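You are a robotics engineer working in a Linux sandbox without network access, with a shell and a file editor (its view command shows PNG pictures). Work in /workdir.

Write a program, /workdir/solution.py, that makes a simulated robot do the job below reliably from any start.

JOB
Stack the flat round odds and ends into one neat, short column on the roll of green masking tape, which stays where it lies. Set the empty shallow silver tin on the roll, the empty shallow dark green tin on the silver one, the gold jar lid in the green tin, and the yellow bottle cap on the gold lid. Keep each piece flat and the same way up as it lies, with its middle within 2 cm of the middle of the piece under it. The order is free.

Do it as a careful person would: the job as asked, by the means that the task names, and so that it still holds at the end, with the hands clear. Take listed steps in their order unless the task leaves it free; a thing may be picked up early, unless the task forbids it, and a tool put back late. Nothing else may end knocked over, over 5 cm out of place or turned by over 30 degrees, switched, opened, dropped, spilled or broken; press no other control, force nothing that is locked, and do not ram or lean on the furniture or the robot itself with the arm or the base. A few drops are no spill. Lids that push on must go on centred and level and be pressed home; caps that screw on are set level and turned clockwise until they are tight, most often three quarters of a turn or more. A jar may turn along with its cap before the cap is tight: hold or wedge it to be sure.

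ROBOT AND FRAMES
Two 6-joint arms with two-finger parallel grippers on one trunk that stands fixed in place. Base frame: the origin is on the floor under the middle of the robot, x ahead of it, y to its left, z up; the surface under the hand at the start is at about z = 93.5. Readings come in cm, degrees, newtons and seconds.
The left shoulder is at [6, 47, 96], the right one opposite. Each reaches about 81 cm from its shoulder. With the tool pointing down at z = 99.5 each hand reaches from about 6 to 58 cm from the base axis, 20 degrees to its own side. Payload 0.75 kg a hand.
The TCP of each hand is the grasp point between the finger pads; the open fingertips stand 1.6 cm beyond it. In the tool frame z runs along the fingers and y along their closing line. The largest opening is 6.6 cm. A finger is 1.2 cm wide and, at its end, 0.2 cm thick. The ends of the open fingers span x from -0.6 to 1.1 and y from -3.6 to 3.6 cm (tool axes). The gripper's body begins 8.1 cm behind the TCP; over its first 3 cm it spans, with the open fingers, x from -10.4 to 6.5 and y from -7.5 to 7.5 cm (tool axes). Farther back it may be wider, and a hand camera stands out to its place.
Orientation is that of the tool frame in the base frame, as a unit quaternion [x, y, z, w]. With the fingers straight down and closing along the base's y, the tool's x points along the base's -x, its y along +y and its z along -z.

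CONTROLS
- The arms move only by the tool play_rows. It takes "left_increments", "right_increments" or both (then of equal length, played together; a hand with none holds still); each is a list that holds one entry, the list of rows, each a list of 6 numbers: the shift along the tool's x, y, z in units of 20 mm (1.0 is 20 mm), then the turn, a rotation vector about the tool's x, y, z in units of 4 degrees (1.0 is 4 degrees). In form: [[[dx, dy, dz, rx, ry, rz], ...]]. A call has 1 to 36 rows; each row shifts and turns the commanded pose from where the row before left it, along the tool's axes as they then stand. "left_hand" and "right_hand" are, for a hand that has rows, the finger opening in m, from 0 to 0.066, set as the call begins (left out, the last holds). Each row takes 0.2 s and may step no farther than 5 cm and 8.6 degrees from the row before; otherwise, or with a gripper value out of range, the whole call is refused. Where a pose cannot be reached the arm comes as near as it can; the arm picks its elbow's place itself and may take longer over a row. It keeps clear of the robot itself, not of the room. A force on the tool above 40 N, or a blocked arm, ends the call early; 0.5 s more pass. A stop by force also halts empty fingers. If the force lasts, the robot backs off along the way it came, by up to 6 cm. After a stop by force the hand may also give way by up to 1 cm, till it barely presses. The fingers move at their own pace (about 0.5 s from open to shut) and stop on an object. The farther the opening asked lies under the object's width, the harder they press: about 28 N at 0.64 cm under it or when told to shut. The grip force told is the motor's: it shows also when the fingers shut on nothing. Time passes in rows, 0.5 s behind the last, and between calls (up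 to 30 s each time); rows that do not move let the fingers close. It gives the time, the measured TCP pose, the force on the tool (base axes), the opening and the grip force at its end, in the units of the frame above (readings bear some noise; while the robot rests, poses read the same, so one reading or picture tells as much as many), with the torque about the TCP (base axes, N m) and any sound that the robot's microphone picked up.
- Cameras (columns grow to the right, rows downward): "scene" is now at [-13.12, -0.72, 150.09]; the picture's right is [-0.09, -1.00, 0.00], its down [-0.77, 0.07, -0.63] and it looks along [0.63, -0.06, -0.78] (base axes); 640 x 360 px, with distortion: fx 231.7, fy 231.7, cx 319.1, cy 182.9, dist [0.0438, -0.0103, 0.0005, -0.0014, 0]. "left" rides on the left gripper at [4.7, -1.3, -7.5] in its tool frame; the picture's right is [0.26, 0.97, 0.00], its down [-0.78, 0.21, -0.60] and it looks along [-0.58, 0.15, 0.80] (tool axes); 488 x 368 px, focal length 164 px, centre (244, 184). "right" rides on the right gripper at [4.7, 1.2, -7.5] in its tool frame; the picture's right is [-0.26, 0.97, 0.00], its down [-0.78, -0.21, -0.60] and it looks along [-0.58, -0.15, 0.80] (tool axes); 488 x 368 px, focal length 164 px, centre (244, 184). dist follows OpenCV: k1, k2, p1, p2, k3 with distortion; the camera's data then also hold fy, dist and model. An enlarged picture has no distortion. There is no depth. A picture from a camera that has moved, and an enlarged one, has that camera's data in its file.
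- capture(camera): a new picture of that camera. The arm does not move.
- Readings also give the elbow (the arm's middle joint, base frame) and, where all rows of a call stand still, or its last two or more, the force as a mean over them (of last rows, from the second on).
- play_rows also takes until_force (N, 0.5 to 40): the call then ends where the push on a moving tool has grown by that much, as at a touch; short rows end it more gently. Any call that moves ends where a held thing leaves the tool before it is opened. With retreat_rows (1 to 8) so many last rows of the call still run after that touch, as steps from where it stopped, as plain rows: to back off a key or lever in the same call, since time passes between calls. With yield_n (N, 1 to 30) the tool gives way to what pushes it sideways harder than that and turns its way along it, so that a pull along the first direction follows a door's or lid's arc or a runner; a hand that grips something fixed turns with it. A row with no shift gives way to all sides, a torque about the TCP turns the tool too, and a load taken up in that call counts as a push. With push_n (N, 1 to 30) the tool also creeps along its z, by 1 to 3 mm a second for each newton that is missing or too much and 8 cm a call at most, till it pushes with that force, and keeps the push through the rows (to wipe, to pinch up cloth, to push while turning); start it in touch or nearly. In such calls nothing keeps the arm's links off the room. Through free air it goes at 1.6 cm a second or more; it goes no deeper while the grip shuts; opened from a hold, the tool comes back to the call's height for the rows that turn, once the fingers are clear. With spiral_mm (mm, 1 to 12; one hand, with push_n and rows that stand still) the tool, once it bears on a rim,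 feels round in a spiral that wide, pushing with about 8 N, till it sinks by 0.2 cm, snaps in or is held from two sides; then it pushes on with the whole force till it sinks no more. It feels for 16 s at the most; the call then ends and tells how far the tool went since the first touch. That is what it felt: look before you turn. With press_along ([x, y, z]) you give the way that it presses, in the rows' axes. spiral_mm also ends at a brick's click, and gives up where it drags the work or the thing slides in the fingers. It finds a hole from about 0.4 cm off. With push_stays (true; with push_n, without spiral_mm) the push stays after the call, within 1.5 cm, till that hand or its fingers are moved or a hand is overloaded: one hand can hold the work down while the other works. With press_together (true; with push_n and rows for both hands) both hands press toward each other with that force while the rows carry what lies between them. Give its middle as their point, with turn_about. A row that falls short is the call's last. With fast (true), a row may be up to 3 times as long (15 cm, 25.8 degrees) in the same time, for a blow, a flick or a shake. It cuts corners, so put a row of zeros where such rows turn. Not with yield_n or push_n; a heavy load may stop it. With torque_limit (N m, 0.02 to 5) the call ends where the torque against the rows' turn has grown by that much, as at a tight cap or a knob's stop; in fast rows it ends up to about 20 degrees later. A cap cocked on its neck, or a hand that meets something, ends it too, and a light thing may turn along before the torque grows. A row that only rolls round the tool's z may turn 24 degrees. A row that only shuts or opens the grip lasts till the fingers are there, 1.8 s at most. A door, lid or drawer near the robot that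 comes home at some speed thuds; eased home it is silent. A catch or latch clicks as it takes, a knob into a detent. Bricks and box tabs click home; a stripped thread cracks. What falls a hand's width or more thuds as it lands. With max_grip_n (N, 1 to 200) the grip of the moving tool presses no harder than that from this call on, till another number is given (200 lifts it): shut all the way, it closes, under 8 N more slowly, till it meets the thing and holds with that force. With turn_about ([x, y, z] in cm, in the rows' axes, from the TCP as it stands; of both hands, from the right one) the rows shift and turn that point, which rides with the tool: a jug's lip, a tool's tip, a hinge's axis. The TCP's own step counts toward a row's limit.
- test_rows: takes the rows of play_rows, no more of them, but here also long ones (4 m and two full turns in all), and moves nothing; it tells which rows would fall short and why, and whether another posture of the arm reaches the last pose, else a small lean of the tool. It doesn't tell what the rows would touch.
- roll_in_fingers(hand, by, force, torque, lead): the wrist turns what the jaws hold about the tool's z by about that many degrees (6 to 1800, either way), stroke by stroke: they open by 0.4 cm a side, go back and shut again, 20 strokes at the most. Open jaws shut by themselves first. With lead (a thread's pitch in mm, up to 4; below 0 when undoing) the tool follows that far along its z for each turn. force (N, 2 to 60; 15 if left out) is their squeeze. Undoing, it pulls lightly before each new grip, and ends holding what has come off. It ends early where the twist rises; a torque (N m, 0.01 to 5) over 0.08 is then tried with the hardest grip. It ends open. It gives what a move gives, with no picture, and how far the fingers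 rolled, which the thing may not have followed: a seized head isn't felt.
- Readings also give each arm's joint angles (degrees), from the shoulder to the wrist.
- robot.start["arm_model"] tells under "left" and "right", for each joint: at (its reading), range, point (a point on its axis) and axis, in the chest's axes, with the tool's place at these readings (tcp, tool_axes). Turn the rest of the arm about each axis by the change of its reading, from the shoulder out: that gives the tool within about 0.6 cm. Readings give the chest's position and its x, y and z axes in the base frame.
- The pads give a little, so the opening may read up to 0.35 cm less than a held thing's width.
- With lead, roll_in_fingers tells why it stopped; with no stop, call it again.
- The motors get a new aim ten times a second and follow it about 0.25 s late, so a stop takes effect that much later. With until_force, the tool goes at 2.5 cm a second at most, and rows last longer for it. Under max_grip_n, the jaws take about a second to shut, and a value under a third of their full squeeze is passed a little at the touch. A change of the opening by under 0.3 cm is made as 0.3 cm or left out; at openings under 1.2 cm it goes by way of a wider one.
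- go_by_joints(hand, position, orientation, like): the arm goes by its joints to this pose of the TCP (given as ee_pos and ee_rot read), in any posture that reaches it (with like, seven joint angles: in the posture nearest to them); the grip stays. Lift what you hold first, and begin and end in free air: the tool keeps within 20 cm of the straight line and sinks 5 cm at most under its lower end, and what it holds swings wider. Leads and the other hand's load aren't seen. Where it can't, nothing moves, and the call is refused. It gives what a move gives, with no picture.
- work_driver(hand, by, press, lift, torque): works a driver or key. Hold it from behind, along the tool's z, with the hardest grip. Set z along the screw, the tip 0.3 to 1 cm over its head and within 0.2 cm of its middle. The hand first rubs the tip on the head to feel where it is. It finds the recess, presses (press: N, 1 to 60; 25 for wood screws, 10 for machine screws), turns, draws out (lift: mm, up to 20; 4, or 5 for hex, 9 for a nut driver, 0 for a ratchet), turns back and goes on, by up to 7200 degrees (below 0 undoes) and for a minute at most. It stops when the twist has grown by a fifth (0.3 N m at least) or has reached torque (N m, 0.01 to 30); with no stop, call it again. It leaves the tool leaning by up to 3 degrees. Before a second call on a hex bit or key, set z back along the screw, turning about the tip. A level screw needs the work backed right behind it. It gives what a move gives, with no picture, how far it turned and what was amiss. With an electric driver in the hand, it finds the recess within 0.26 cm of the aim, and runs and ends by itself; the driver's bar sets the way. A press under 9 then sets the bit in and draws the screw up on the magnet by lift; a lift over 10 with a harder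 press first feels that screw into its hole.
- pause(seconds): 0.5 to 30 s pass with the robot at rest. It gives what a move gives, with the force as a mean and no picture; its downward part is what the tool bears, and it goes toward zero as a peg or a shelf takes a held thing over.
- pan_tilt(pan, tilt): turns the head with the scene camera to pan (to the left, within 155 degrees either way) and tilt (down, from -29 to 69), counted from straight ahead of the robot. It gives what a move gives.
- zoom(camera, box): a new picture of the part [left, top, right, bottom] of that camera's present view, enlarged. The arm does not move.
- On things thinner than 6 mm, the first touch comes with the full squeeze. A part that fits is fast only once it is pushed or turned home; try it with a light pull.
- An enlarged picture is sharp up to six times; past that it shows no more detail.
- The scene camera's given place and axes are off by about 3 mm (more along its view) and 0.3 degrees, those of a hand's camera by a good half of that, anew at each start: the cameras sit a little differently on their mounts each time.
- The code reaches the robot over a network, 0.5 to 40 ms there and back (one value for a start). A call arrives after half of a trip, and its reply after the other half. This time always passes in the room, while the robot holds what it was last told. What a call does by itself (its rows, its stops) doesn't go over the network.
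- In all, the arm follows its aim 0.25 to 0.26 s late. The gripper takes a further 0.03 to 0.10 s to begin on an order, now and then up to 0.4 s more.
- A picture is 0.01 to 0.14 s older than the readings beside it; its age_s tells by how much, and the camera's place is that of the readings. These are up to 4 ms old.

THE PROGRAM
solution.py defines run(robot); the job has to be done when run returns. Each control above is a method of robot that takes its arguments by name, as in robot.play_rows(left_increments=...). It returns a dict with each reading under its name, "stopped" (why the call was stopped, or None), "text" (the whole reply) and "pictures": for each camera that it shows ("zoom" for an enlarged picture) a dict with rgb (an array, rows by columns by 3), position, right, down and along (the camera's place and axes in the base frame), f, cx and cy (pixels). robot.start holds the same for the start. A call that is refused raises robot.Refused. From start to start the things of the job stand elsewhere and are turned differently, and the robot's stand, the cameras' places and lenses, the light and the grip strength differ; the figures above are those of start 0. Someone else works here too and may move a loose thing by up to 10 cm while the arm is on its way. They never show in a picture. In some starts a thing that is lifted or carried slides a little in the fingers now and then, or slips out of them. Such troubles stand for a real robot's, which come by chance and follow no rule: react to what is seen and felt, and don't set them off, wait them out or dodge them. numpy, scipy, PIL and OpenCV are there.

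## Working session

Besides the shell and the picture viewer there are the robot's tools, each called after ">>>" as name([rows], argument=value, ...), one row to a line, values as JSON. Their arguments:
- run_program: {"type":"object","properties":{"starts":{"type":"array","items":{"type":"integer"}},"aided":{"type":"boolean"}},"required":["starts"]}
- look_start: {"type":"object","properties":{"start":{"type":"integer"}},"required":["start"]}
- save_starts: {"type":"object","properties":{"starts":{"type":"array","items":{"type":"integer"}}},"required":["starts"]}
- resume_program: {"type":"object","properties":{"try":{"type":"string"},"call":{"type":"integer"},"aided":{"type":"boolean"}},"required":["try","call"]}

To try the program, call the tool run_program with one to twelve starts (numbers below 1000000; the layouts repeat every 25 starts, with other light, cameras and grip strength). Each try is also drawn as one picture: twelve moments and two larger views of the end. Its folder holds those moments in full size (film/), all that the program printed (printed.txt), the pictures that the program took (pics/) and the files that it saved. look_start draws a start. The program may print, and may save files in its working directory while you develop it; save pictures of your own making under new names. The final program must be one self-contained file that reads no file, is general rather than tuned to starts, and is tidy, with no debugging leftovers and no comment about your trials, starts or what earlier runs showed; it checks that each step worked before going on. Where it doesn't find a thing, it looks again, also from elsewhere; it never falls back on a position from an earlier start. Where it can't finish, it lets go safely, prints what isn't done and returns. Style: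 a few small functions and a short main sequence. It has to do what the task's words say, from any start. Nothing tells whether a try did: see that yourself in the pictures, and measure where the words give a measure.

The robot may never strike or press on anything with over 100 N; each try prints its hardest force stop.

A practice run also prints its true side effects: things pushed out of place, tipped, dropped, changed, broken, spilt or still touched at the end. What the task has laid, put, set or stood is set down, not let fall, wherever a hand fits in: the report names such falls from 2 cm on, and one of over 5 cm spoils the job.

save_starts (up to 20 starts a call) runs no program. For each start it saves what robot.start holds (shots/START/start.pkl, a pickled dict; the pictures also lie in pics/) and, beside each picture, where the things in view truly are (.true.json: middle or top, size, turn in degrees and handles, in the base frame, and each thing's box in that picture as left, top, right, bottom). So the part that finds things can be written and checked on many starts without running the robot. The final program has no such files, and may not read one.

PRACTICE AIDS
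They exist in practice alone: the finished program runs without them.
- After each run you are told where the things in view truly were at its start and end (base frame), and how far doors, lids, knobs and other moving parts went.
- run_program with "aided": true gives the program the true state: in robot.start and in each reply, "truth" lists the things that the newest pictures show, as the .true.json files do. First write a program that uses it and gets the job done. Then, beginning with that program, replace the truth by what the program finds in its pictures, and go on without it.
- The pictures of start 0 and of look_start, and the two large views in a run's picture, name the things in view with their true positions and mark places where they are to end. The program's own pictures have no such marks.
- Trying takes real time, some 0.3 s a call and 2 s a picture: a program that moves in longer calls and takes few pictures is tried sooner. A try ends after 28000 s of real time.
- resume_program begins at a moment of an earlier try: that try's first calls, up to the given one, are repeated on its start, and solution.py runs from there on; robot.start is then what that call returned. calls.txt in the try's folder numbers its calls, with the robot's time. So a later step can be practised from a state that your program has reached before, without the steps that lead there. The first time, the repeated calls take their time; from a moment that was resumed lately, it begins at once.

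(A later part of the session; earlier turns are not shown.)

>>> run_program(starts=[11001,11029,11055,11085,11111,11139,11165,11191,11217,11245,11272,11298])

```text
start 11001: the program ran to its end; ended at 196 s after 152 calls; force stops 0; side effects: none; picture: runs/034_start11001/film.png
truly, at the start (base frame, cm): tin of key leads middle [39.7, 41.0, 94.5], turned -33.0 degrees; masking tape middle [47.0, 15.0, 94.7], turned -90.0 degrees; green tin middle [33.7, -5.6, 94.5], turned 157.0 degrees; lid middle [38.0, 23.0, 94.2], turned -90.0 degrees; lid middle [38.0, 7.0, 94.1], turned -90.0 degrees; mixing cup middle [62.0, 26.0, 97.8], turned -90.0 degrees; white keytop middle [65.0, -45.5, 95.6], turned -90.0 degrees; white keytop middle [65.0, -49.0, 95.6], turned -90.0 degrees; white keytop middle [65.0, -42.0, 95.6], turned -90.0 degrees; white keytop middle [65.0, -52.5, 95.6], turned -90.0 degrees; white keytop middle [65.0, -38.5, 95.6], turned -90.0 degrees; white keytop middle [65.0, -56.0, 95.6], turned -90.0 degrees; white keytop middle [65.0, -35.0, 95.6], turned -90.0 degrees; white keytop middle [65.0, -59.5, 95.6], turned -90.0 degrees; keytop rack middle [64.7, -49.0, 95.0], turned -90.0 degrees; white keytop middle [65.0, -63.0, 95.6], turned -90.0 degrees
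truly, at the end (base frame, cm): tin of key leads middle [47.3, 15.0, 97.0], turned -63.0 degrees; masking tape middle [47.0, 15.0, 94.7], turned -90.0 degrees; green tin middle [47.3, 14.9, 99.0], turned -179.0 degrees; lid middle [47.1, 14.9, 99.1], turned -90.0 degrees; lid middle [47.4, 14.9, 100.5], turned -77.0 degrees; polishing rag middle [41.2, 69.5, 93.8], its own corners [[30.1, 78.2, 93.8], [32.8, 58.5, 94.1], [52.3, 61.1, 93.9], [49.9, 80.5, 93.8]], 100% lying open; white keytop middle [65.0, -45.5, 95.6], turned -90.0 degrees; white keytop middle [65.0, -49.0, 95.6], turned -90.0 degrees; white keytop middle [65.0, -42.0, 95.6], turned -90.0 degrees; white keytop middle [65.0, -52.5, 95.6], turned -90.0 degrees; white keytop middle [65.0, -38.5, 95.6], turned -90.0 degrees; white keytop middle [65.0, -56.0, 95.6], turned -90.0 degrees; sanding block middle [60.0, 63.0, 95.0], turned -10.0 degrees; white keytop middle [65.0, -59.5, 95.6], turned -90.0 degrees; white keytop middle [65.0, -35.0, 95.6], turned -90.0 degrees; keytop rack middle [64.7, -49.0, 95.0], turned -90.0 degrees
truly, parts that move: kitchen scale tare button slides from 0 (shut) to 2 (open) mm: -0 at the start, -0 to -0 on the way, -0 at the end; glue pot switch turns from -14 (shut) to 14 (open) degrees: -14 at the start, -14 to -14 on the way, -14 at the end
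The column is complete.

start 11029: the program ran to its end; ended at 208 s after 160 calls; force stops 0; side effects: none; picture: runs/034_start11029/film.png
truly, at the start (base frame, cm): tin of key leads middle [44.5, 18.9, 94.5], turned 81.0 degrees; masking tape middle [42.0, 0.0, 94.7], turned -90.0 degrees; green tin middle [27.1, -18.5, 94.5], turned 85.0 degrees; lid middle [33.0, 8.0, 94.2], turned -90.0 degrees; lid middle [33.0, -8.0, 94.1], turned -90.0 degrees; loose bare key middle [50.5, -17.3, 97.3], turned -90.0 degrees; polishing rag middle [36.2, 54.5, 93.8], its own corners [[25.1, 63.2, 93.8], [27.8, 43.5, 94.1], [47.3, 46.1, 93.9], [44.9, 65.5, 93.8]], 100% lying open; loose bare key middle [53.8, -17.3, 97.3], turned -90.0 degrees; key cradle middle [53.8, -18.5, 95.1], turned -90.0 degrees; loose bare key middle [57.1, -17.3, 97.3], turned -90.0 degrees; glue pot switch middle [61.4, -6.7, 98.2], turned to -14.0 degrees (shut -14.0, open 14.0); sanding block middle [55.0, 48.0, 95.0], turned -10.0 degrees; safety goggles middle [65.6, 91.0, 99.7], turned -70.0 degrees; mixing cup middle [57.0, 11.0, 97.8], turned -90.0 degrees; electric glue pot middle [70.7, -5.0, 99.7], turned -90.0 degrees; glue pot liner middle [72.5, -5.0, 105.6], turned -90.0 degrees
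truly, at the end (base frame, cm): tin of key leads middle [41.9, -0.1, 97.0], turned 89.0 degrees; masking tape middle [42.0, 0.0, 94.7], turned -90.0 degrees; green tin middle [41.8, 0.1, 99.0], turned 68.0 degrees; lid middle [41.8, -0.1, 99.1], turned -81.0 degrees; lid middle [42.2, 0.0, 100.5], turned -101.0 degrees; polishing rag middle [36.2, 54.5, 93.8], its own corners [[25.1, 63.2, 93.8], [27.8, 43.5, 94.1], [47.3, 46.1, 93.9], [44.9, 65.5, 93.8]], 100% lying open; sanding block middle [55.0, 48.0, 95.0], turned -10.0 degrees; white keytop middle [60.0, -50.0, 95.6], turned -90.0 degrees; white keytop middle [60.0, -53.5, 95.6], turned -90.0 degrees; white keytop middle [60.0, -57.0, 95.6], turned -90.0 degrees; white keytop middle [60.0, -60.5, 95.6], turned -90.0 degrees; white keytop middle [60.0, -64.0, 95.6], turned -90.0 degrees; white keytop middle [60.0, -67.5, 95.6], turned -90.0 degrees; loose bare key middle [50.5, -17.3, 97.3], turned -90.0 degrees; keytop rack middle [59.7, -64.0, 95.0], turned -90.0 degrees; white keytop middle [60.0, -71.0, 95.6], turned -90.0 degrees
truly, parts that move: glue pot switch turns from -14 (shut) to 14 (open) degrees: -14 at the start, -14 to -14 on the way, -14 at the end; kitchen scale tare button slides from 0 (shut) to 2 (open) mm: -0 at the start, -0 to -0 on the way, -0 at the end
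Looking again: the silver tin is not where it was
The column is complete.

start 11055: the program ran to its end; ended at 189 s after 149 calls; force stops 0; side effects: none; picture: runs/034_start11055/film.png
truly, at the start (base frame, cm): tin of key leads middle [34.3, 42.6, 94.5], turned 32.0 degrees; masking tape middle [42.0, 15.0, 94.7], turned -90.0 degrees; green tin middle [30.8, -3.6, 94.5], turned 99.0 degrees; lid middle [33.0, 23.0, 94.2], turned -90.0 degrees; lid middle [33.0, 7.0, 94.1], turned -90.0 degrees; kitchen scale tare button middle [53.4, 37.5, 95.4], slid to -0.0 (shut 0.0, open 0.2); white keytop middle [60.0, -45.5, 95.6], turned -90.0 degrees; white keytop middle [60.0, -49.0, 95.6], turned -90.0 degrees; white keytop middle [60.0, -42.0, 95.6], turned -90.0 degrees; white keytop middle [60.0, -52.5, 95.6], turned -90.0 degrees; white keytop middle [60.0, -38.5, 95.6], turned -90.0 degrees; white keytop middle [60.0, -56.0, 95.6], turned -90.0 degrees; white keytop middle [60.0, -35.0, 95.6], turned -90.0 degrees; white keytop middle [60.0, -59.5, 95.6], turned -90.0 degrees; keytop rack middle [59.7, -49.0, 95.0], turned -90.0 degrees; mixing cup middle [57.0, 26.0, 97.8], turned -90.0 degrees
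truly, at the end (base frame, cm): tin of key leads middle [42.3, 15.2, 97.0], turned -2.0 degrees; masking tape middle [42.0, 15.0, 94.7], turned -90.0 degrees; green tin middle [42.0, 15.2, 99.0], turned 117.0 degrees; lid middle [41.9, 15.1, 99.1], turned -90.0 degrees; lid middle [42.1, 15.0, 100.5], turned -75.0 degrees; polishing rag middle [36.2, 69.5, 93.8], its own corners [[25.1, 78.2, 93.8], [27.8, 58.5, 94.1], [47.3, 61.1, 93.9], [44.9, 80.5, 93.8]], 100% lying open; white keytop middle [60.0, -45.5, 95.6], turned -90.0 degrees; white keytop middle [60.0, -49.0, 95.6], turned -90.0 degrees; white keytop middle [60.0, -42.0, 95.6], turned -90.0 degrees; white keytop middle [60.0, -52.5, 95.6], turned -90.0 degrees; white keytop middle [60.0, -38.5, 95.6], turned -90.0 degrees; white keytop middle [60.0, -56.0, 95.6], turned -90.0 degrees; sanding block middle [55.0, 63.0, 95.0], turned -10.0 degrees; white keytop middle [60.0, -35.0, 95.6], turned -90.0 degrees; white keytop middle [60.0, -59.5, 95.6], turned -90.0 degrees; keytop rack middle [59.7, -49.0, 95.0], turned -90.0 degrees
truly, parts that move: kitchen scale tare button slides from 0 (shut) to 2 (open) mm: -0 at the start, -0 to -0 on the way, -0 at the end; glue pot switch turns from -14 (shut) to 14 (open) degrees: -14 at the start, -14 to -14 on the way, -14 at the end
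The column is complete.

start 11085: the program ran to its end; ended at 202 s after 156 calls; force stops 0; side effects: none; picture: runs/034_start11085/film.png
truly, at the start (base frame, cm): tin of key leads middle [48.8, 23.5, 94.5], turned 86.0 degrees; masking tape middle [47.0, 5.0, 94.7], turned -90.0 degrees; green tin middle [44.0, -25.0, 94.5], turned 79.0 degrees; lid middle [38.0, 13.0, 94.2], turned -90.0 degrees; lid middle [38.0, -3.0, 94.1], turned -90.0 degrees; polishing rag middle [41.2, 59.5, 93.8], its own corners [[30.1, 68.2, 93.8], [32.8, 48.5, 94.1], [52.3, 51.1, 93.9], [50.0, 70.4, 93.8]], 100% lying open; loose bare key middle [55.5, -12.3, 97.3], turned -90.0 degrees; loose bare key middle [58.8, -12.3, 97.3], turned -90.0 degrees; key cradle middle [58.8, -13.5, 95.1], turned -90.0 degrees; sanding block middle [60.0, 53.0, 95.0], turned -10.0 degrees; loose bare key middle [62.1, -12.3, 97.3], turned -90.0 degrees; glue pot switch middle [66.4, -1.7, 98.2], turned to -14.0 degrees (shut -14.0, open 14.0); safety goggles middle [70.6, 96.0, 99.7], turned -70.0 degrees
truly, at the end (base frame, cm): tin of key leads middle [46.8, 4.8, 97.0], turned 89.0 degrees; masking tape middle [47.0, 5.0, 94.7], turned -90.0 degrees; green tin middle [47.3, 4.7, 99.0], turned 98.0 degrees; lid middle [47.4, 4.7, 99.1], turned -89.0 degrees; lid middle [47.2, 4.5, 100.5], turned -88.0 degrees; polishing rag middle [41.2, 59.5, 93.8], its own corners [[30.1, 68.2, 93.8], [32.8, 48.5, 94.1], [52.3, 51.1, 93.9], [50.0, 70.4, 93.8]], 100% lying open; sanding block middle [60.0, 53.0, 95.0], turned -10.0 degrees; white keytop middle [65.0, -48.5, 95.6], turned -90.0 degrees; white keytop middle [65.0, -45.0, 95.6], turned -90.0 degrees; white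 keytop middle [65.0, -52.0, 95.6], turned -90.0 degrees; white keytop middle [65.0, -55.5, 95.6], turned -90.0 degrees; white keytop middle [65.0, -59.0, 95.6], turned -90.0 degrees; white keytop middle [65.0, -62.5, 95.6], turned -90.0 degrees; keytop rack middle [64.7, -59.0, 95.0], turned -90.0 degrees; white keytop middle [65.0, -66.0, 95.6], turned -90.0 degrees
truly, parts that move: glue pot switch turns from -14 (shut) to 14 (open) degrees: -14 at the start, -14 to -14 on the way, -14 at the end; kitchen scale tare button slides from 0 (shut) to 2 (open) mm: -0 at the start, -0 to -0 on the way, -0 at the end
The column is complete.

start 11111: the program ran to its end; ended at 194 s after 149 calls; force stops 0; side effects: none; picture: runs/034_start11111/film.png
truly, at the start (base frame, cm): tin of key leads middle [33.4, 19.1, 94.5], turned -1.0 degrees; masking tape middle [42.0, 0.0, 94.7], turned -90.0 degrees; green tin middle [39.1, -28.9, 94.5], turned 128.0 degrees; lid middle [33.0, 8.0, 94.2], turned -90.0 degrees; lid middle [33.0, -8.0, 94.1], turned -90.0 degrees; loose bare key middle [50.5, -17.3, 97.3], turned -90.0 degrees; loose bare key middle [53.8, -17.3, 97.3], turned -90.0 degrees; kitchen scale tare button middle [53.4, 22.5, 95.4], slid to -0.0 (shut 0.0, open 0.2); key cradle middle [53.8, -18.5, 95.1], turned -90.0 degrees; mixing cup middle [57.0, 11.0, 97.8], turned -90.0 degrees; loose bare key middle [57.1, -17.3, 97.3], turned -90.0 degrees; glue pot switch middle [61.4, -6.7, 98.2], turned to -14.0 degrees (shut -14.0, open 14.0); kitchen scale middle [62.0, 28.0, 94.4], turned -90.0 degrees; jar of glue pearls middle [68.4, 11.3, 98.9], turned -121.0 degrees
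truly, at the end (base frame, cm): tin of key leads middle [41.9, -0.1, 97.0], turned -13.0 degrees; masking tape middle [42.0, 0.0, 94.7], turned -90.0 degrees; green tin middle [41.9, -0.1, 99.0], turned 151.0 degrees; lid middle [41.8, -0.2, 99.1], turned -87.0 degrees; lid middle [41.8, -0.1, 100.5], turned -92.0 degrees; polishing rag middle [36.2, 54.5, 93.8], its own corners [[25.1, 63.2, 93.8], [27.8, 43.5, 94.1], [47.3, 46.1, 93.9], [44.9, 65.5, 93.8]], 100% lying open; sanding block middle [55.0, 48.0, 95.0], turned -10.0 degrees; white keytop middle [60.0, -50.0, 95.6], turned -90.0 degrees; white keytop middle [60.0, -53.5, 95.6], turned -90.0 degrees; white keytop middle [60.0, -57.0, 95.6], turned -90.0 degrees; white keytop middle [60.0, -60.5, 95.6], turned -90.0 degrees; white keytop middle [60.0, -64.0, 95.6], turned -90.0 degrees; white keytop middle [60.0, -67.5, 95.6], turned -90.0 degrees; loose bare key middle [50.5, -17.3, 97.3], turned -90.0 degrees; keytop rack middle [59.7, -64.0, 95.0], turned -90.0 degrees; loose bare key middle [53.8, -17.3, 97.3], turned -90.0 degrees
truly, parts that move: kitchen scale tare button slides from 0 (shut) to 2 (open) mm: -0 at the start, -0 to -0 on the way, -0 at the end; glue pot switch turns from -14 (shut) to 14 (open) degrees: -14 at the start, -14 to -14 on the way, -14 at the end
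The column is complete.

start 11139: the program ran to its end; ended at 204 s after 157 calls; force stops 0; side effects: none; picture: runs/034_start11139/film.png
truly, at the start (base frame, cm): tin of key leads middle [45.1, 35.4, 94.5], turned -96.0 degrees; masking tape middle [47.0, 15.0, 94.7], turned -90.0 degrees; green tin middle [37.8, -12.4, 94.5], turned 29.0 degrees; lid middle [38.0, 23.0, 94.2], turned -90.0 degrees; lid middle [38.0, 7.0, 94.1], turned -90.0 degrees; white keytop middle [65.0, -49.0, 95.6], turned -90.0 degrees; white keytop middle [65.0, -45.5, 95.6], turned -90.0 degrees; white keytop middle [65.0, -52.5, 95.6], turned -90.0 degrees; white keytop middle [65.0, -42.0, 95.6], turned -90.0 degrees; mixing cup middle [62.0, 26.0, 97.8], turned -90.0 degrees; white keytop middle [65.0, -38.5, 95.6], turned -90.0 degrees; white keytop middle [65.0, -56.0, 95.6], turned -90.0 degrees; white keytop middle [65.0, -59.5, 95.6], turned -90.0 degrees; white keytop middle [65.0, -35.0, 95.6], turned -90.0 degrees; keytop rack middle [64.7, -49.0, 95.0], turned -90.0 degrees; white keytop middle [65.0, -63.0, 95.6], turned -90.0 degrees
truly, at the end (base frame, cm): tin of key leads middle [46.8, 15.2, 97.0], turned -115.0 degrees; masking tape middle [47.0, 15.0, 94.7], turned -90.0 degrees; green tin middle [46.9, 14.9, 99.0], turned 47.0 degrees; lid middle [46.7, 14.8, 99.1], turned -91.0 degrees; lid middle [46.9, 14.8, 100.5], turned -78.0 degrees; polishing rag middle [41.2, 69.5, 93.8], its own corners [[30.1, 78.2, 93.8], [32.8, 58.5, 94.1], [52.3, 61.1, 93.9], [49.9, 80.5, 93.8]], 100% lying open; white keytop middle [65.0, -49.0, 95.6], turned -90.0 degrees; white keytop middle [65.0, -45.5, 95.6], turned -90.0 degrees;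 white keytop middle [65.0, -52.5, 95.6], turned -90.0 degrees; white keytop middle [65.0, -42.0, 95.6], turned -90.0 degrees; white keytop middle [65.0, -38.5, 95.6], turned -90.0 degrees; white keytop middle [65.0, -56.0, 95.6], turned -90.0 degrees; sanding block middle [60.0, 63.0, 95.0], turned -10.0 degrees; white keytop middle [65.0, -59.5, 95.6], turned -90.0 degrees; white keytop middle [65.0, -35.0, 95.6], turned -90.0 degrees; keytop rack middle [64.7, -49.0, 95.0], turned -90.0 degrees
truly, parts that move: kitchen scale tare button slides from 0 (shut) to 2 (open) mm: -0 at the start, -0 to -0 on the way, -0 at the end; glue pot switch turns from -14 (shut) to 14 (open) degrees: -14 at the start, -14 to -14 on the way, -14 at the end
The column is complete.

start 11165: the program ran to its end; ended at 204 s after 154 calls; force stops 0; side effects: none; picture: runs/034_start11165/film.png
truly, at the start (base frame, cm): tin of key leads middle [44.2, 24.4, 94.5], turned -3.0 degrees; masking tape middle [52.0, 0.0, 94.7], turned -90.0 degrees; green tin middle [52.1, -20.2, 94.5], turned -88.0 degrees; lid middle [43.0, 8.0, 94.2], turned -90.0 degrees; lid middle [43.0, -8.0, 94.1], turned -90.0 degrees; polishing rag middle [46.2, 54.5, 93.8], its own corners [[35.1, 63.2, 93.8], [37.8, 43.5, 94.1], [57.3, 46.1, 93.9], [55.0, 65.4, 93.8]], 100% lying open; loose bare key middle [60.5, -17.3, 97.3], turned -90.0 degrees; loose bare key middle [63.8, -17.3, 97.3], turned -90.0 degrees; key cradle middle [63.8, -18.5, 95.1], turned -90.0 degrees; sanding block middle [65.0, 48.0, 95.0], turned -10.0 degrees; loose bare key middle [67.1, -17.3, 97.3], turned -90.0 degrees; safety goggles middle [75.6, 91.0, 99.7], turned -70.0 degrees
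truly, at the end (base frame, cm): tin of key leads middle [51.8, -0.4, 97.0], turned -9.0 degrees; masking tape middle [52.0, 0.0, 94.7], turned -90.0 degrees; green tin middle [51.7, -0.1, 99.0], turned -80.0 degrees; lid middle [51.7, -0.3, 99.1], turned -70.0 degrees; lid middle [52.0, -0.1, 100.5], turned -99.0 degrees; polishing rag middle [46.2, 54.5, 93.8], its own corners [[35.1, 63.2, 93.8], [37.8, 43.5, 94.1], [57.3, 46.1, 93.9], [55.0, 65.4, 93.8]], 100% lying open; sanding block middle [65.0, 48.0, 95.0], turned -10.0 degrees; white keytop middle [70.0, -50.0, 95.6], turned -90.0 degrees; white keytop middle [70.0, -53.5, 95.6], turned -90.0 degrees; white keytop middle [70.0, -57.0, 95.6], turned -90.0 degrees
truly, parts that move: glue pot switch turns from -14 (shut) to 14 (open) degrees: -14 at the start, -14 to -14 on the way, -14 at the end; kitchen scale tare button slides from 0 (shut) to 2 (open) mm: -0 at the start, -0 to -0 on the way, -0 at the end
The column is complete.

start 11191: the program ran to its end; ended at 205 s after 155 calls; force stops 0; side effects: none; picture: runs/034_start11191/film.png
truly, at the start (base frame, cm): tin of key leads middle [40.3, 32.2, 94.5], turned 61.0 degrees; masking tape middle [47.0, 5.0, 94.7], turned -90.0 degrees; green tin middle [34.5, -21.6, 94.5], turned 50.0 degrees; lid middle [38.0, 13.0, 94.2], turned -90.0 degrees; lid middle [38.0, -3.0, 94.1], turned -90.0 degrees; loose bare key middle [55.5, -12.3, 97.3], turned -90.0 degrees; kitchen scale tare button middle [58.4, 27.5, 95.4], slid to -0.0 (shut 0.0, open 0.2); loose bare key middle [58.8, -12.3, 97.3], turned -90.0 degrees; mixing cup middle [62.0, 16.0, 97.8], turned -90.0 degrees; key cradle middle [58.8, -13.5,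 95.1], turned -90.0 degrees; loose bare key middle [62.1, -12.3, 97.3], turned -90.0 degrees; glue pot switch middle [66.4, -1.7, 98.2], turned to -14.0 degrees (shut -14.0, open 14.0); kitchen scale middle [67.0, 33.0, 94.4], turned -90.0 degrees
truly, at the end (base frame, cm): tin of key leads middle [47.1, 5.1, 97.0], turned 35.0 degrees; masking tape middle [47.0, 5.0, 94.7], turned -90.0 degrees; green tin middle [46.9, 5.5, 99.0], turned 43.0 degrees; lid middle [46.9, 5.5, 99.1], turned -90.0 degrees; lid middle [47.0, 5.4, 100.5], turned -89.0 degrees; polishing rag middle [41.2, 59.5, 93.8], its own corners [[30.1, 68.2, 93.8], [32.8, 48.5, 94.1], [52.3, 51.1, 93.9], [50.0, 70.4, 93.8]], 100% lying open; sanding block middle [60.0, 53.0, 95.0], turned -10.0 degrees; white keytop middle [65.0, -48.5, 95.6], turned -90.0 degrees; white keytop middle [65.0, -45.0, 95.6], turned -90.0 degrees; white keytop middle [65.0, -52.0, 95.6], turned -90.0 degrees; white keytop middle [65.0, -55.5, 95.6], turned -90.0 degrees; white keytop middle [65.0, -59.0, 95.6], turned -90.0 degrees; white keytop middle [65.0, -62.5, 95.6], turned -90.0 degrees; keytop rack middle [64.7, -59.0, 95.0], turned -90.0 degrees; white keytop middle [65.0, -66.0, 95.6], turned -90.0 degrees
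truly, parts that move: kitchen scale tare button slides from 0 (shut) to 2 (open) mm: -0 at the start, -0 to -0 on the way, -0 at the end; glue pot switch turns from -14 (shut) to 14 (open) degrees: -14 at the start, -14 to -14 on the way, -14 at the end
The column is complete.

start 11217: the program ran to its end; ended at 219 s after 173 calls; force stops 0; side effects: none; picture: runs/034_start11217/film.png
truly, at the start (base frame, cm): tin of key leads middle [35.4, 43.6, 94.5], turned -136.0 degrees; masking tape middle [47.0, 20.0, 94.7], turned -90.0 degrees; green tin middle [32.9, 2.7, 94.5], turned -94.0 degrees; lid middle [38.0, 28.0, 94.2], turned -90.0 degrees; lid middle [38.0, 12.0, 94.1], turned -90.0 degrees; kitchen scale tare button middle [58.4, 42.5, 95.4], slid to -0.0 (shut 0.0, open 0.2); mixing cup middle [62.0, 31.0, 97.8], turned -90.0 degrees; white keytop middle [65.0, -47.5, 95.6], turned -90.0 degrees; white keytop middle [65.0, -44.0, 95.6], turned -90.0 degrees; white keytop middle [65.0, -51.0, 95.6], turned -90.0 degrees; white keytop middle [65.0, -40.5, 95.6], turned -90.0 degrees; white keytop middle [65.0, -54.5, 95.6], turned -90.0 degrees; white keytop middle [65.0, -37.0, 95.6], turned -90.0 degrees; kitchen scale middle [67.0, 48.0, 94.4], turned -90.0 degrees; white keytop middle [65.0, -58.0, 95.6], turned -90.0 degrees; white keytop middle [65.0, -33.5, 95.6], turned -90.0 degrees
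truly, at the end (base frame, cm): tin of key leads middle [47.2, 20.0, 97.0], turned -162.0 degrees; masking tape middle [47.1, 20.0, 94.7], turned -90.0 degrees; green tin middle [46.8, 19.7, 99.0], turned -63.0 degrees; lid middle [46.8, 19.8, 99.1], turned -92.0 degrees; lid middle [47.1, 19.7, 100.5], turned -74.0 degrees; kitchen scale tare button middle [58.4, 42.5, 95.4], slid to -0.0 (shut 0.0, open 0.2); polishing rag middle [41.2, 74.5, 93.8], its own corners [[30.1, 83.2, 93.8], [32.8, 63.5, 94.1], [52.3, 66.1, 93.9], [49.9, 85.5, 93.8]], 100% lying open; white keytop middle [65.0, -47.5, 95.6], turned -90.0 degrees; white keytop middle [65.0, -44.0, 95.6], turned -90.0 degrees; white keytop middle [65.0, -51.0, 95.6], turned -90.0 degrees; white keytop middle [65.0, -40.5, 95.6], turned -90.0 degrees; white keytop middle [65.0, -54.5, 95.6], turned -90.0 degrees; mixing cup middle [62.0, 31.0, 97.8], turned -90.0 degrees; white keytop middle [65.0, -37.0, 95.6], turned -90.0 degrees; white keytop middle [65.0, -58.0, 95.6], turned -90.0 degrees; white keytop middle [65.0, -33.5, 95.6], turned -90.0 degrees
truly, parts that move: kitchen scale tare button slides from 0 (shut) to 2 (open) mm: -0 at the start, -0 to -0 on the way, -0 at the end; glue pot switch turns from -14 (shut) to 14 (open) degrees: -14 at the start, -14 to -14 on the way, -14 at the end
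Looking again: the left arm stopped: stopped in row 10 (left hand): the held thing left the tool; the commanded pose is now the measured one
The column is complete.

start 11245: the program ran to its end; ended at 195 s after 149 calls; force stops 0; side effects: none; picture: runs/034_start11245/film.png
truly, at the start (base frame, cm): tin of key leads middle [38.4, 28.8, 94.5], turned 44.0 degrees; masking tape middle [42.0, 0.0, 94.7], turned -90.0 degrees; green tin middle [37.4, -18.9, 94.5], turned -155.0 degrees; lid middle [33.0, 8.0, 94.2], turned -90.0 degrees; lid middle [33.0, -8.0, 94.1], turned -90.0 degrees; loose bare key middle [50.5, -17.3, 97.3], turned -90.0 degrees; kitchen scale tare button middle [53.4, 22.5, 95.4], slid to -0.0 (shut 0.0, open 0.2); mixing cup middle [57.0, 11.0, 97.8], turned -90.0 degrees; loose bare key middle [53.8, -17.3, 97.3], turned -90.0 degrees; key cradle middle [53.8, -18.5, 95.1], turned -90.0 degrees; loose bare key middle [57.1, -17.3, 97.3], turned -90.0 degrees; glue pot switch middle [61.4, -6.7, 98.2], turned to -14.0 degrees (shut -14.0, open 14.0); kitchen scale middle [62.0, 28.0, 94.4], turned -90.0 degrees; polishing rag middle [36.2, 54.5, 93.8], its own corners [[25.1, 63.2, 93.8], [27.8, 43.5, 94.1], [47.3, 46.1, 93.9], [45.0, 65.4, 93.8]], 100% lying open; sanding block middle [55.0, 48.0, 95.0], turned -10.0 degrees
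truly, at the end (base frame, cm): tin of key leads middle [42.1, 0.1, 97.0], turned 25.0 degrees; masking tape middle [42.0, 0.0, 94.7], turned -90.0 degrees; green tin middle [42.3, 0.1, 99.0], turned -150.0 degrees; lid middle [42.3, -0.2, 99.1], turned -87.0 degrees; lid middle [42.5, -0.1, 100.5], turned -94.0 degrees; polishing rag middle [36.2, 54.5, 93.8], its own corners [[25.1, 63.2, 93.8], [27.8, 43.5, 94.1], [47.3, 46.1, 93.9], [45.0, 65.4, 93.8]], 100% lying open; sanding block middle [55.0, 48.0, 95.0], turned -10.0 degrees; white keytop middle [60.0, -50.0, 95.6], turned -90.0 degrees; white keytop middle [60.0, -53.5, 95.6], turned -90.0 degrees; white keytop middle [60.0, -57.0, 95.6], turned -90.0 degrees; white keytop middle [60.0, -60.5, 95.6], turned -90.0 degrees; white keytop middle [60.0, -64.0, 95.6], turned -90.0 degrees; loose bare key middle [50.5, -17.3, 97.3], turned -90.0 degrees; white keytop middle [60.0, -67.5, 95.6], turned -90.0 degrees; keytop rack middle [59.7, -64.0, 95.0], turned -90.0 degrees; loose bare key middle [53.8, -17.3, 97.3], turned -90.0 degrees
truly, parts that move: kitchen scale tare button slides from 0 (shut) to 2 (open) mm: -0 at the start, -0 to -0 on the way, -0 at the end; glue pot switch turns from -14 (shut) to 14 (open) degrees: -14 at the start, -14 to -14 on the way, -14 at the end
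The column is complete.

start 11272: the program ran to its end; ended at 208 s after 156 calls; force stops 0; side effects: none; picture: runs/034_start11272/film.png
truly, at the start (base frame, cm): tin of key leads middle [35.3, 23.7, 94.5], turned -143.0 degrees; masking tape middle [42.0, 0.0, 94.7], turned -90.0 degrees; green tin middle [28.1, -20.6, 94.5], turned -108.0 degrees; lid middle [33.0, 8.0, 94.2], turned -90.0 degrees; lid middle [33.0, -8.0, 94.1], turned -90.0 degrees; loose bare key middle [50.5, -17.3, 97.3], turned -90.0 degrees; loose bare key middle [53.8, -17.3, 97.3], turned -90.0 degrees; key cradle middle [53.8, -18.5, 95.1], turned -90.0 degrees; kitchen scale tare button middle [53.4, 22.5, 95.4], slid to -0.0 (shut 0.0, open 0.2); mixing cup middle [57.0, 11.0, 97.8], turned -90.0 degrees; loose bare key middle [57.1, -17.3, 97.3], turned -90.0 degrees; glue pot switch middle [61.4, -6.7, 98.2], turned to -14.0 degrees (shut -14.0, open 14.0); kitchen scale middle [62.0, 28.0, 94.4], turned -90.0 degrees; jar of glue pearls middle [67.3, 10.8, 98.9], turned 99.0 degrees
truly, at the end (base frame, cm): tin of key leads middle [42.0, 0.0, 97.0], turned -164.0 degrees; masking tape middle [42.0, 0.1, 94.7], turned -90.0 degrees; green tin middle [41.8, 0.2, 99.0], turned -101.0 degrees; lid middle [41.6, 0.0, 99.1], turned -87.0 degrees; lid middle [41.8, 0.0, 100.5], turned -90.0 degrees; polishing rag middle [36.2, 54.5, 93.8], its own corners [[25.1, 63.2, 93.8], [27.8, 43.5, 94.1], [47.3, 46.1, 93.9], [44.9, 65.5, 93.8]], 100% lying open; sanding block middle [55.0, 48.0, 95.0], turned -10.0 degrees; white keytop middle [60.0, -50.0, 95.6], turned -90.0 degrees; white keytop middle [60.0, -53.5, 95.6], turned -90.0 degrees; white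 keytop middle [60.0, -57.0, 95.6], turned -90.0 degrees; white keytop middle [60.0, -60.5, 95.6], turned -90.0 degrees; white keytop middle [60.0, -64.0, 95.6], turned -90.0 degrees; white keytop middle [60.0, -67.5, 95.6], turned -90.0 degrees; loose bare key middle [50.5, -17.3, 97.3], turned -90.0 degrees; keytop rack middle [59.7, -64.0, 95.0], turned -90.0 degrees; white keytop middle [60.0, -71.0, 95.6], turned -90.0 degrees
truly, parts that move: kitchen scale tare button slides from 0 (shut) to 2 (open) mm: -0 at the start, -0 to -0 on the way, -0 at the end; glue pot switch turns from -14 (shut) to 14 (open) degrees: -14 at the start, -14 to -14 on the way, -14 at the end
The column is complete.

start 11298: the program ran to its end; ended at 197 s after 150 calls; force stops 0; side effects: none; picture: runs/034_start11298/film.png
truly, at the start (base frame, cm): tin of key leads middle [33.7, 37.0, 94.5], turned -178.0 degrees; masking tape middle [47.0, 20.0, 94.7], turned -90.0 degrees; green tin middle [46.3, -5.9, 94.5], turned -104.0 degrees; lid middle [38.0, 28.0, 94.2], turned -90.0 degrees; lid middle [38.0, 12.0, 94.1], turned -90.0 degrees; mixing cup middle [62.0, 31.0, 97.8], turned -90.0 degrees; white keytop middle [65.0, -47.5, 95.6], turned -90.0 degrees; white keytop middle [65.0, -44.0, 95.6], turned -90.0 degrees; white keytop middle [65.0, -51.0, 95.6], turned -90.0 degrees; white keytop middle [65.0, -40.5, 95.6], turned -90.0 degrees; white keytop middle [65.0, -54.5, 95.6], turned -90.0 degrees; white keytop middle [65.0, -37.0, 95.6], turned -90.0 degrees; white keytop middle [65.0, -58.0, 95.6], turned -90.0 degrees; white keytop middle [65.0, -33.5, 95.6], turned -90.0 degrees; keytop rack middle [64.7, -44.0, 95.0], turned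 -90.0 degrees; loose bare key middle [55.5, 2.7, 97.3], turned -90.0 degrees
truly, at the end (base frame, cm): tin of key leads middle [47.0, 20.2, 97.0], turned 157.0 degrees; masking tape middle [47.0, 20.0, 94.7], turned -90.0 degrees; green tin middle [47.0, 20.4, 99.0], turned -74.0 degrees; lid middle [46.8, 20.4, 99.1], turned -91.0 degrees; lid middle [47.0, 20.3, 100.5], turned -78.0 degrees; kitchen scale tare button middle [58.4, 42.5, 95.4], slid to -0.0 (shut 0.0, open 0.2); polishing rag middle [41.2, 74.5, 93.8], its own corners [[30.1, 83.2, 93.8], [32.8, 63.5, 94.1], [52.3, 66.1, 93.9], [49.9, 85.5, 93.8]], 100% lying open; white keytop middle [65.0, -47.5, 95.6], turned -90.0 degrees; white keytop middle [65.0, -44.0, 95.6], turned -90.0 degrees; white keytop middle [65.0, -51.0, 95.6], turned -90.0 degrees; white keytop middle [65.0, -40.5, 95.6], turned -90.0 degrees; white keytop middle [65.0, -54.5, 95.6], turned -90.0 degrees; white keytop middle [65.0, -37.0, 95.6], turned -90.0 degrees; mixing cup middle [62.0, 31.0, 97.8], turned -90.0 degrees; white keytop middle [65.0, -58.0, 95.6], turned -90.0 degrees; white keytop middle [65.0, -33.5, 95.6], turned -90.0 degrees
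truly, parts that move: kitchen scale tare button slides from 0 (shut) to 2 (open) mm: -0 at the start, -0 to -0 on the way, -0 at the end; glue pot switch turns from -14 (shut) to 14 (open) degrees: -14 at the start, -14 to -14 on the way, -14 at the end
The column is complete.
```

View /workdir/runs/034_start11217/film.png

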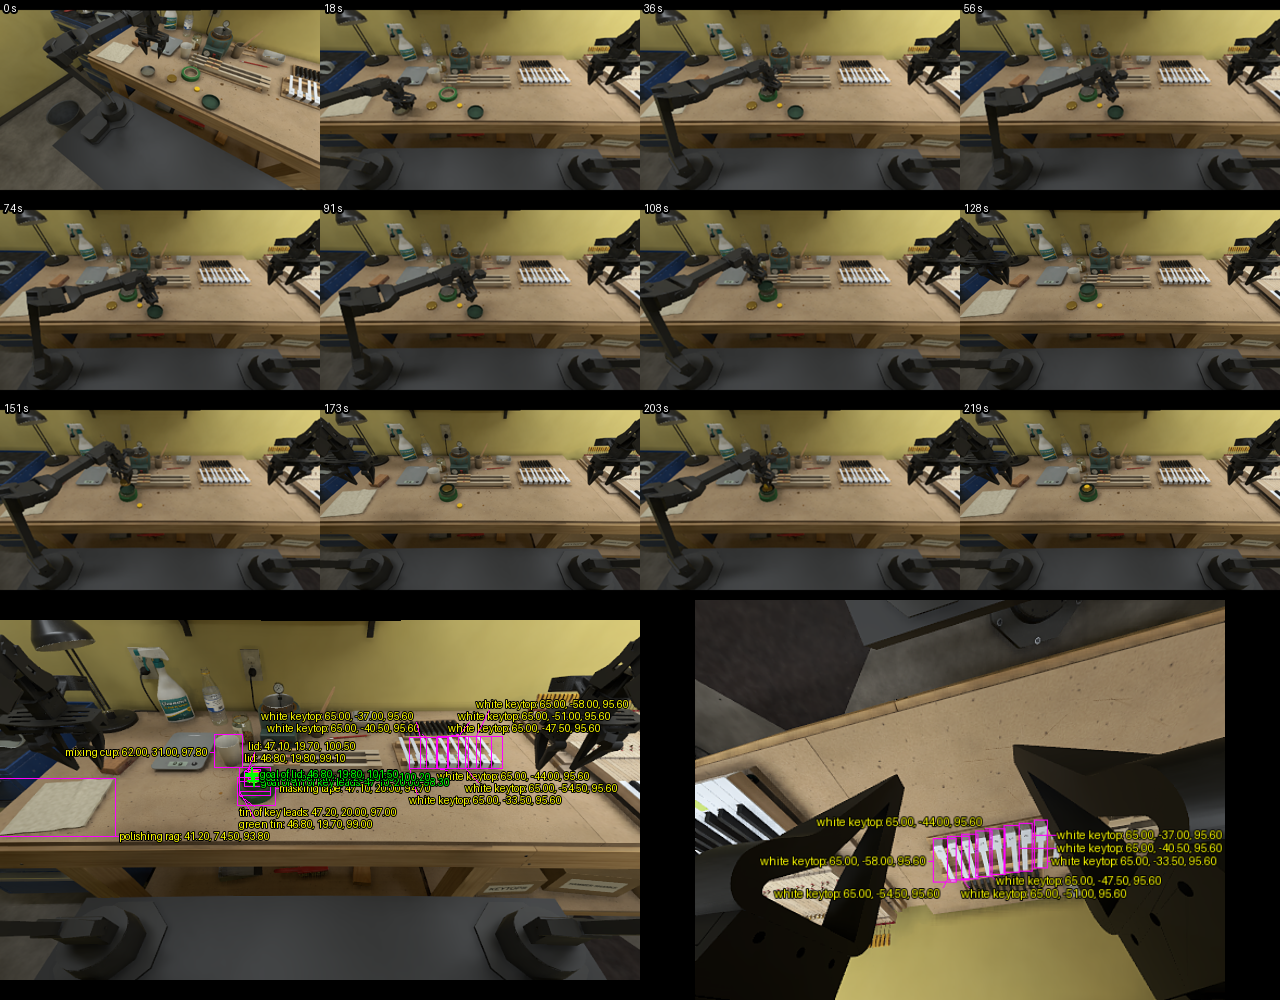

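```bash
cd /workdir && ls runs/034_start11217 && cat runs/034_start11217/printed.txt && grep -n -i -B8 -A12 "left the tool\|stopped" runs/034_start11217/calls.txt | cut -c1-220 | head -60
```

```text
calls.txt
film
film.png
pics
printed.txt
solution.py
Looking again: the left arm stopped: stopped in row 10 (left hand): the held thing left the tool; the commanded pose is now the measured one
The column is complete.
```

```bash
cd /workdir && sed -n 40,85p runs/034_start11217/calls.txt | cut -c1-200; ls runs/034_start11217/pics | grep png | tr '\n' ' '
```

```text
40 46.4 s capture
41 46.4 s zoom
42 46.5 s zoom
43 49.1 s play_rows
44 55.6 s play_rows
45 55.6 s zoom
46 55.6 s capture
47 58.2 s play_rows
48 59.7 s play_rows
49 59.7 s capture
50 61.4 s play_rows
51 62.8 s play_rows
52 62.8 s capture
53 64.7 s play_rows
54 66.0 s play_rows
55 66.0 s capture
56 67.6 s play_rows
57 69.3 s play_rows
58 72.2 s play_rows
59 73.8 s play_rows
60 76.5 s play_rows
61 78.2 s go_by_joints
62 79.2 s pan_tilt
63 80.2 s pause
64 80.2 s capture
65 80.2 s zoom
66 80.3 s zoom
67 81.2 s zoom
68 84.1 s play_rows
69 90.6 s play_rows
70 90.6 s zoom
71 90.6 s capture
72 93.2 s play_rows
73 94.7 s play_rows
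74 94.7 s capture
75 96.4 s play_rows
76 96.5 s capture
77 98.4 s play_rows
78 98.4 s capture
79 100.0 s play_rows
80 101.7 s play_rows
81 104.2 s play_rows
82 104.2 s capture
83 108.5 s play_rows
84 110.0 s play_rows
85 110.0 s capture
000_left.png 000_right.png 000_scene.png 005_scene.png 006_zoom.png 007_zoom.png 008_zoom.png 009_zoom.png 013_zoom.png 014_left.png 016_left.png 018_left.png 021_left.png 026_left.png 028_left.png 032_left.png 034_left.png 040_left.png 046_scene.png 047_zoom.png 048_zoom.png 052_zoom.png 053_left.png 056_left.png 060_left.png 063_left.png 075_scene.png 076_zoom.png 077_zoom.png 078_zoom.png 082_zoom.png 083_left.png 086_left.png 089_left.png 091_left.png 096_left.png 100_left.png 103_left.png 106_left.png 112_left.png 117_scene.png 118_zoom.png 119_zoom.png 123_zoom.png 124_left.png 126_left.png 128_left.png 130_left.png 135_left.png 138_left.png 141_left.png 143_left.png 145_left.png 152_left.png 158_scene.png 159_zoom.png 160_zoom.png 164_zoom.png 165_left.png 167_left.png 169_left.png 171_left.png 176_left.png 179_left.png 183_left.png 186_left.png 191_left.png 197_scene.png 198_zoom.png 199_zoom.png 
```

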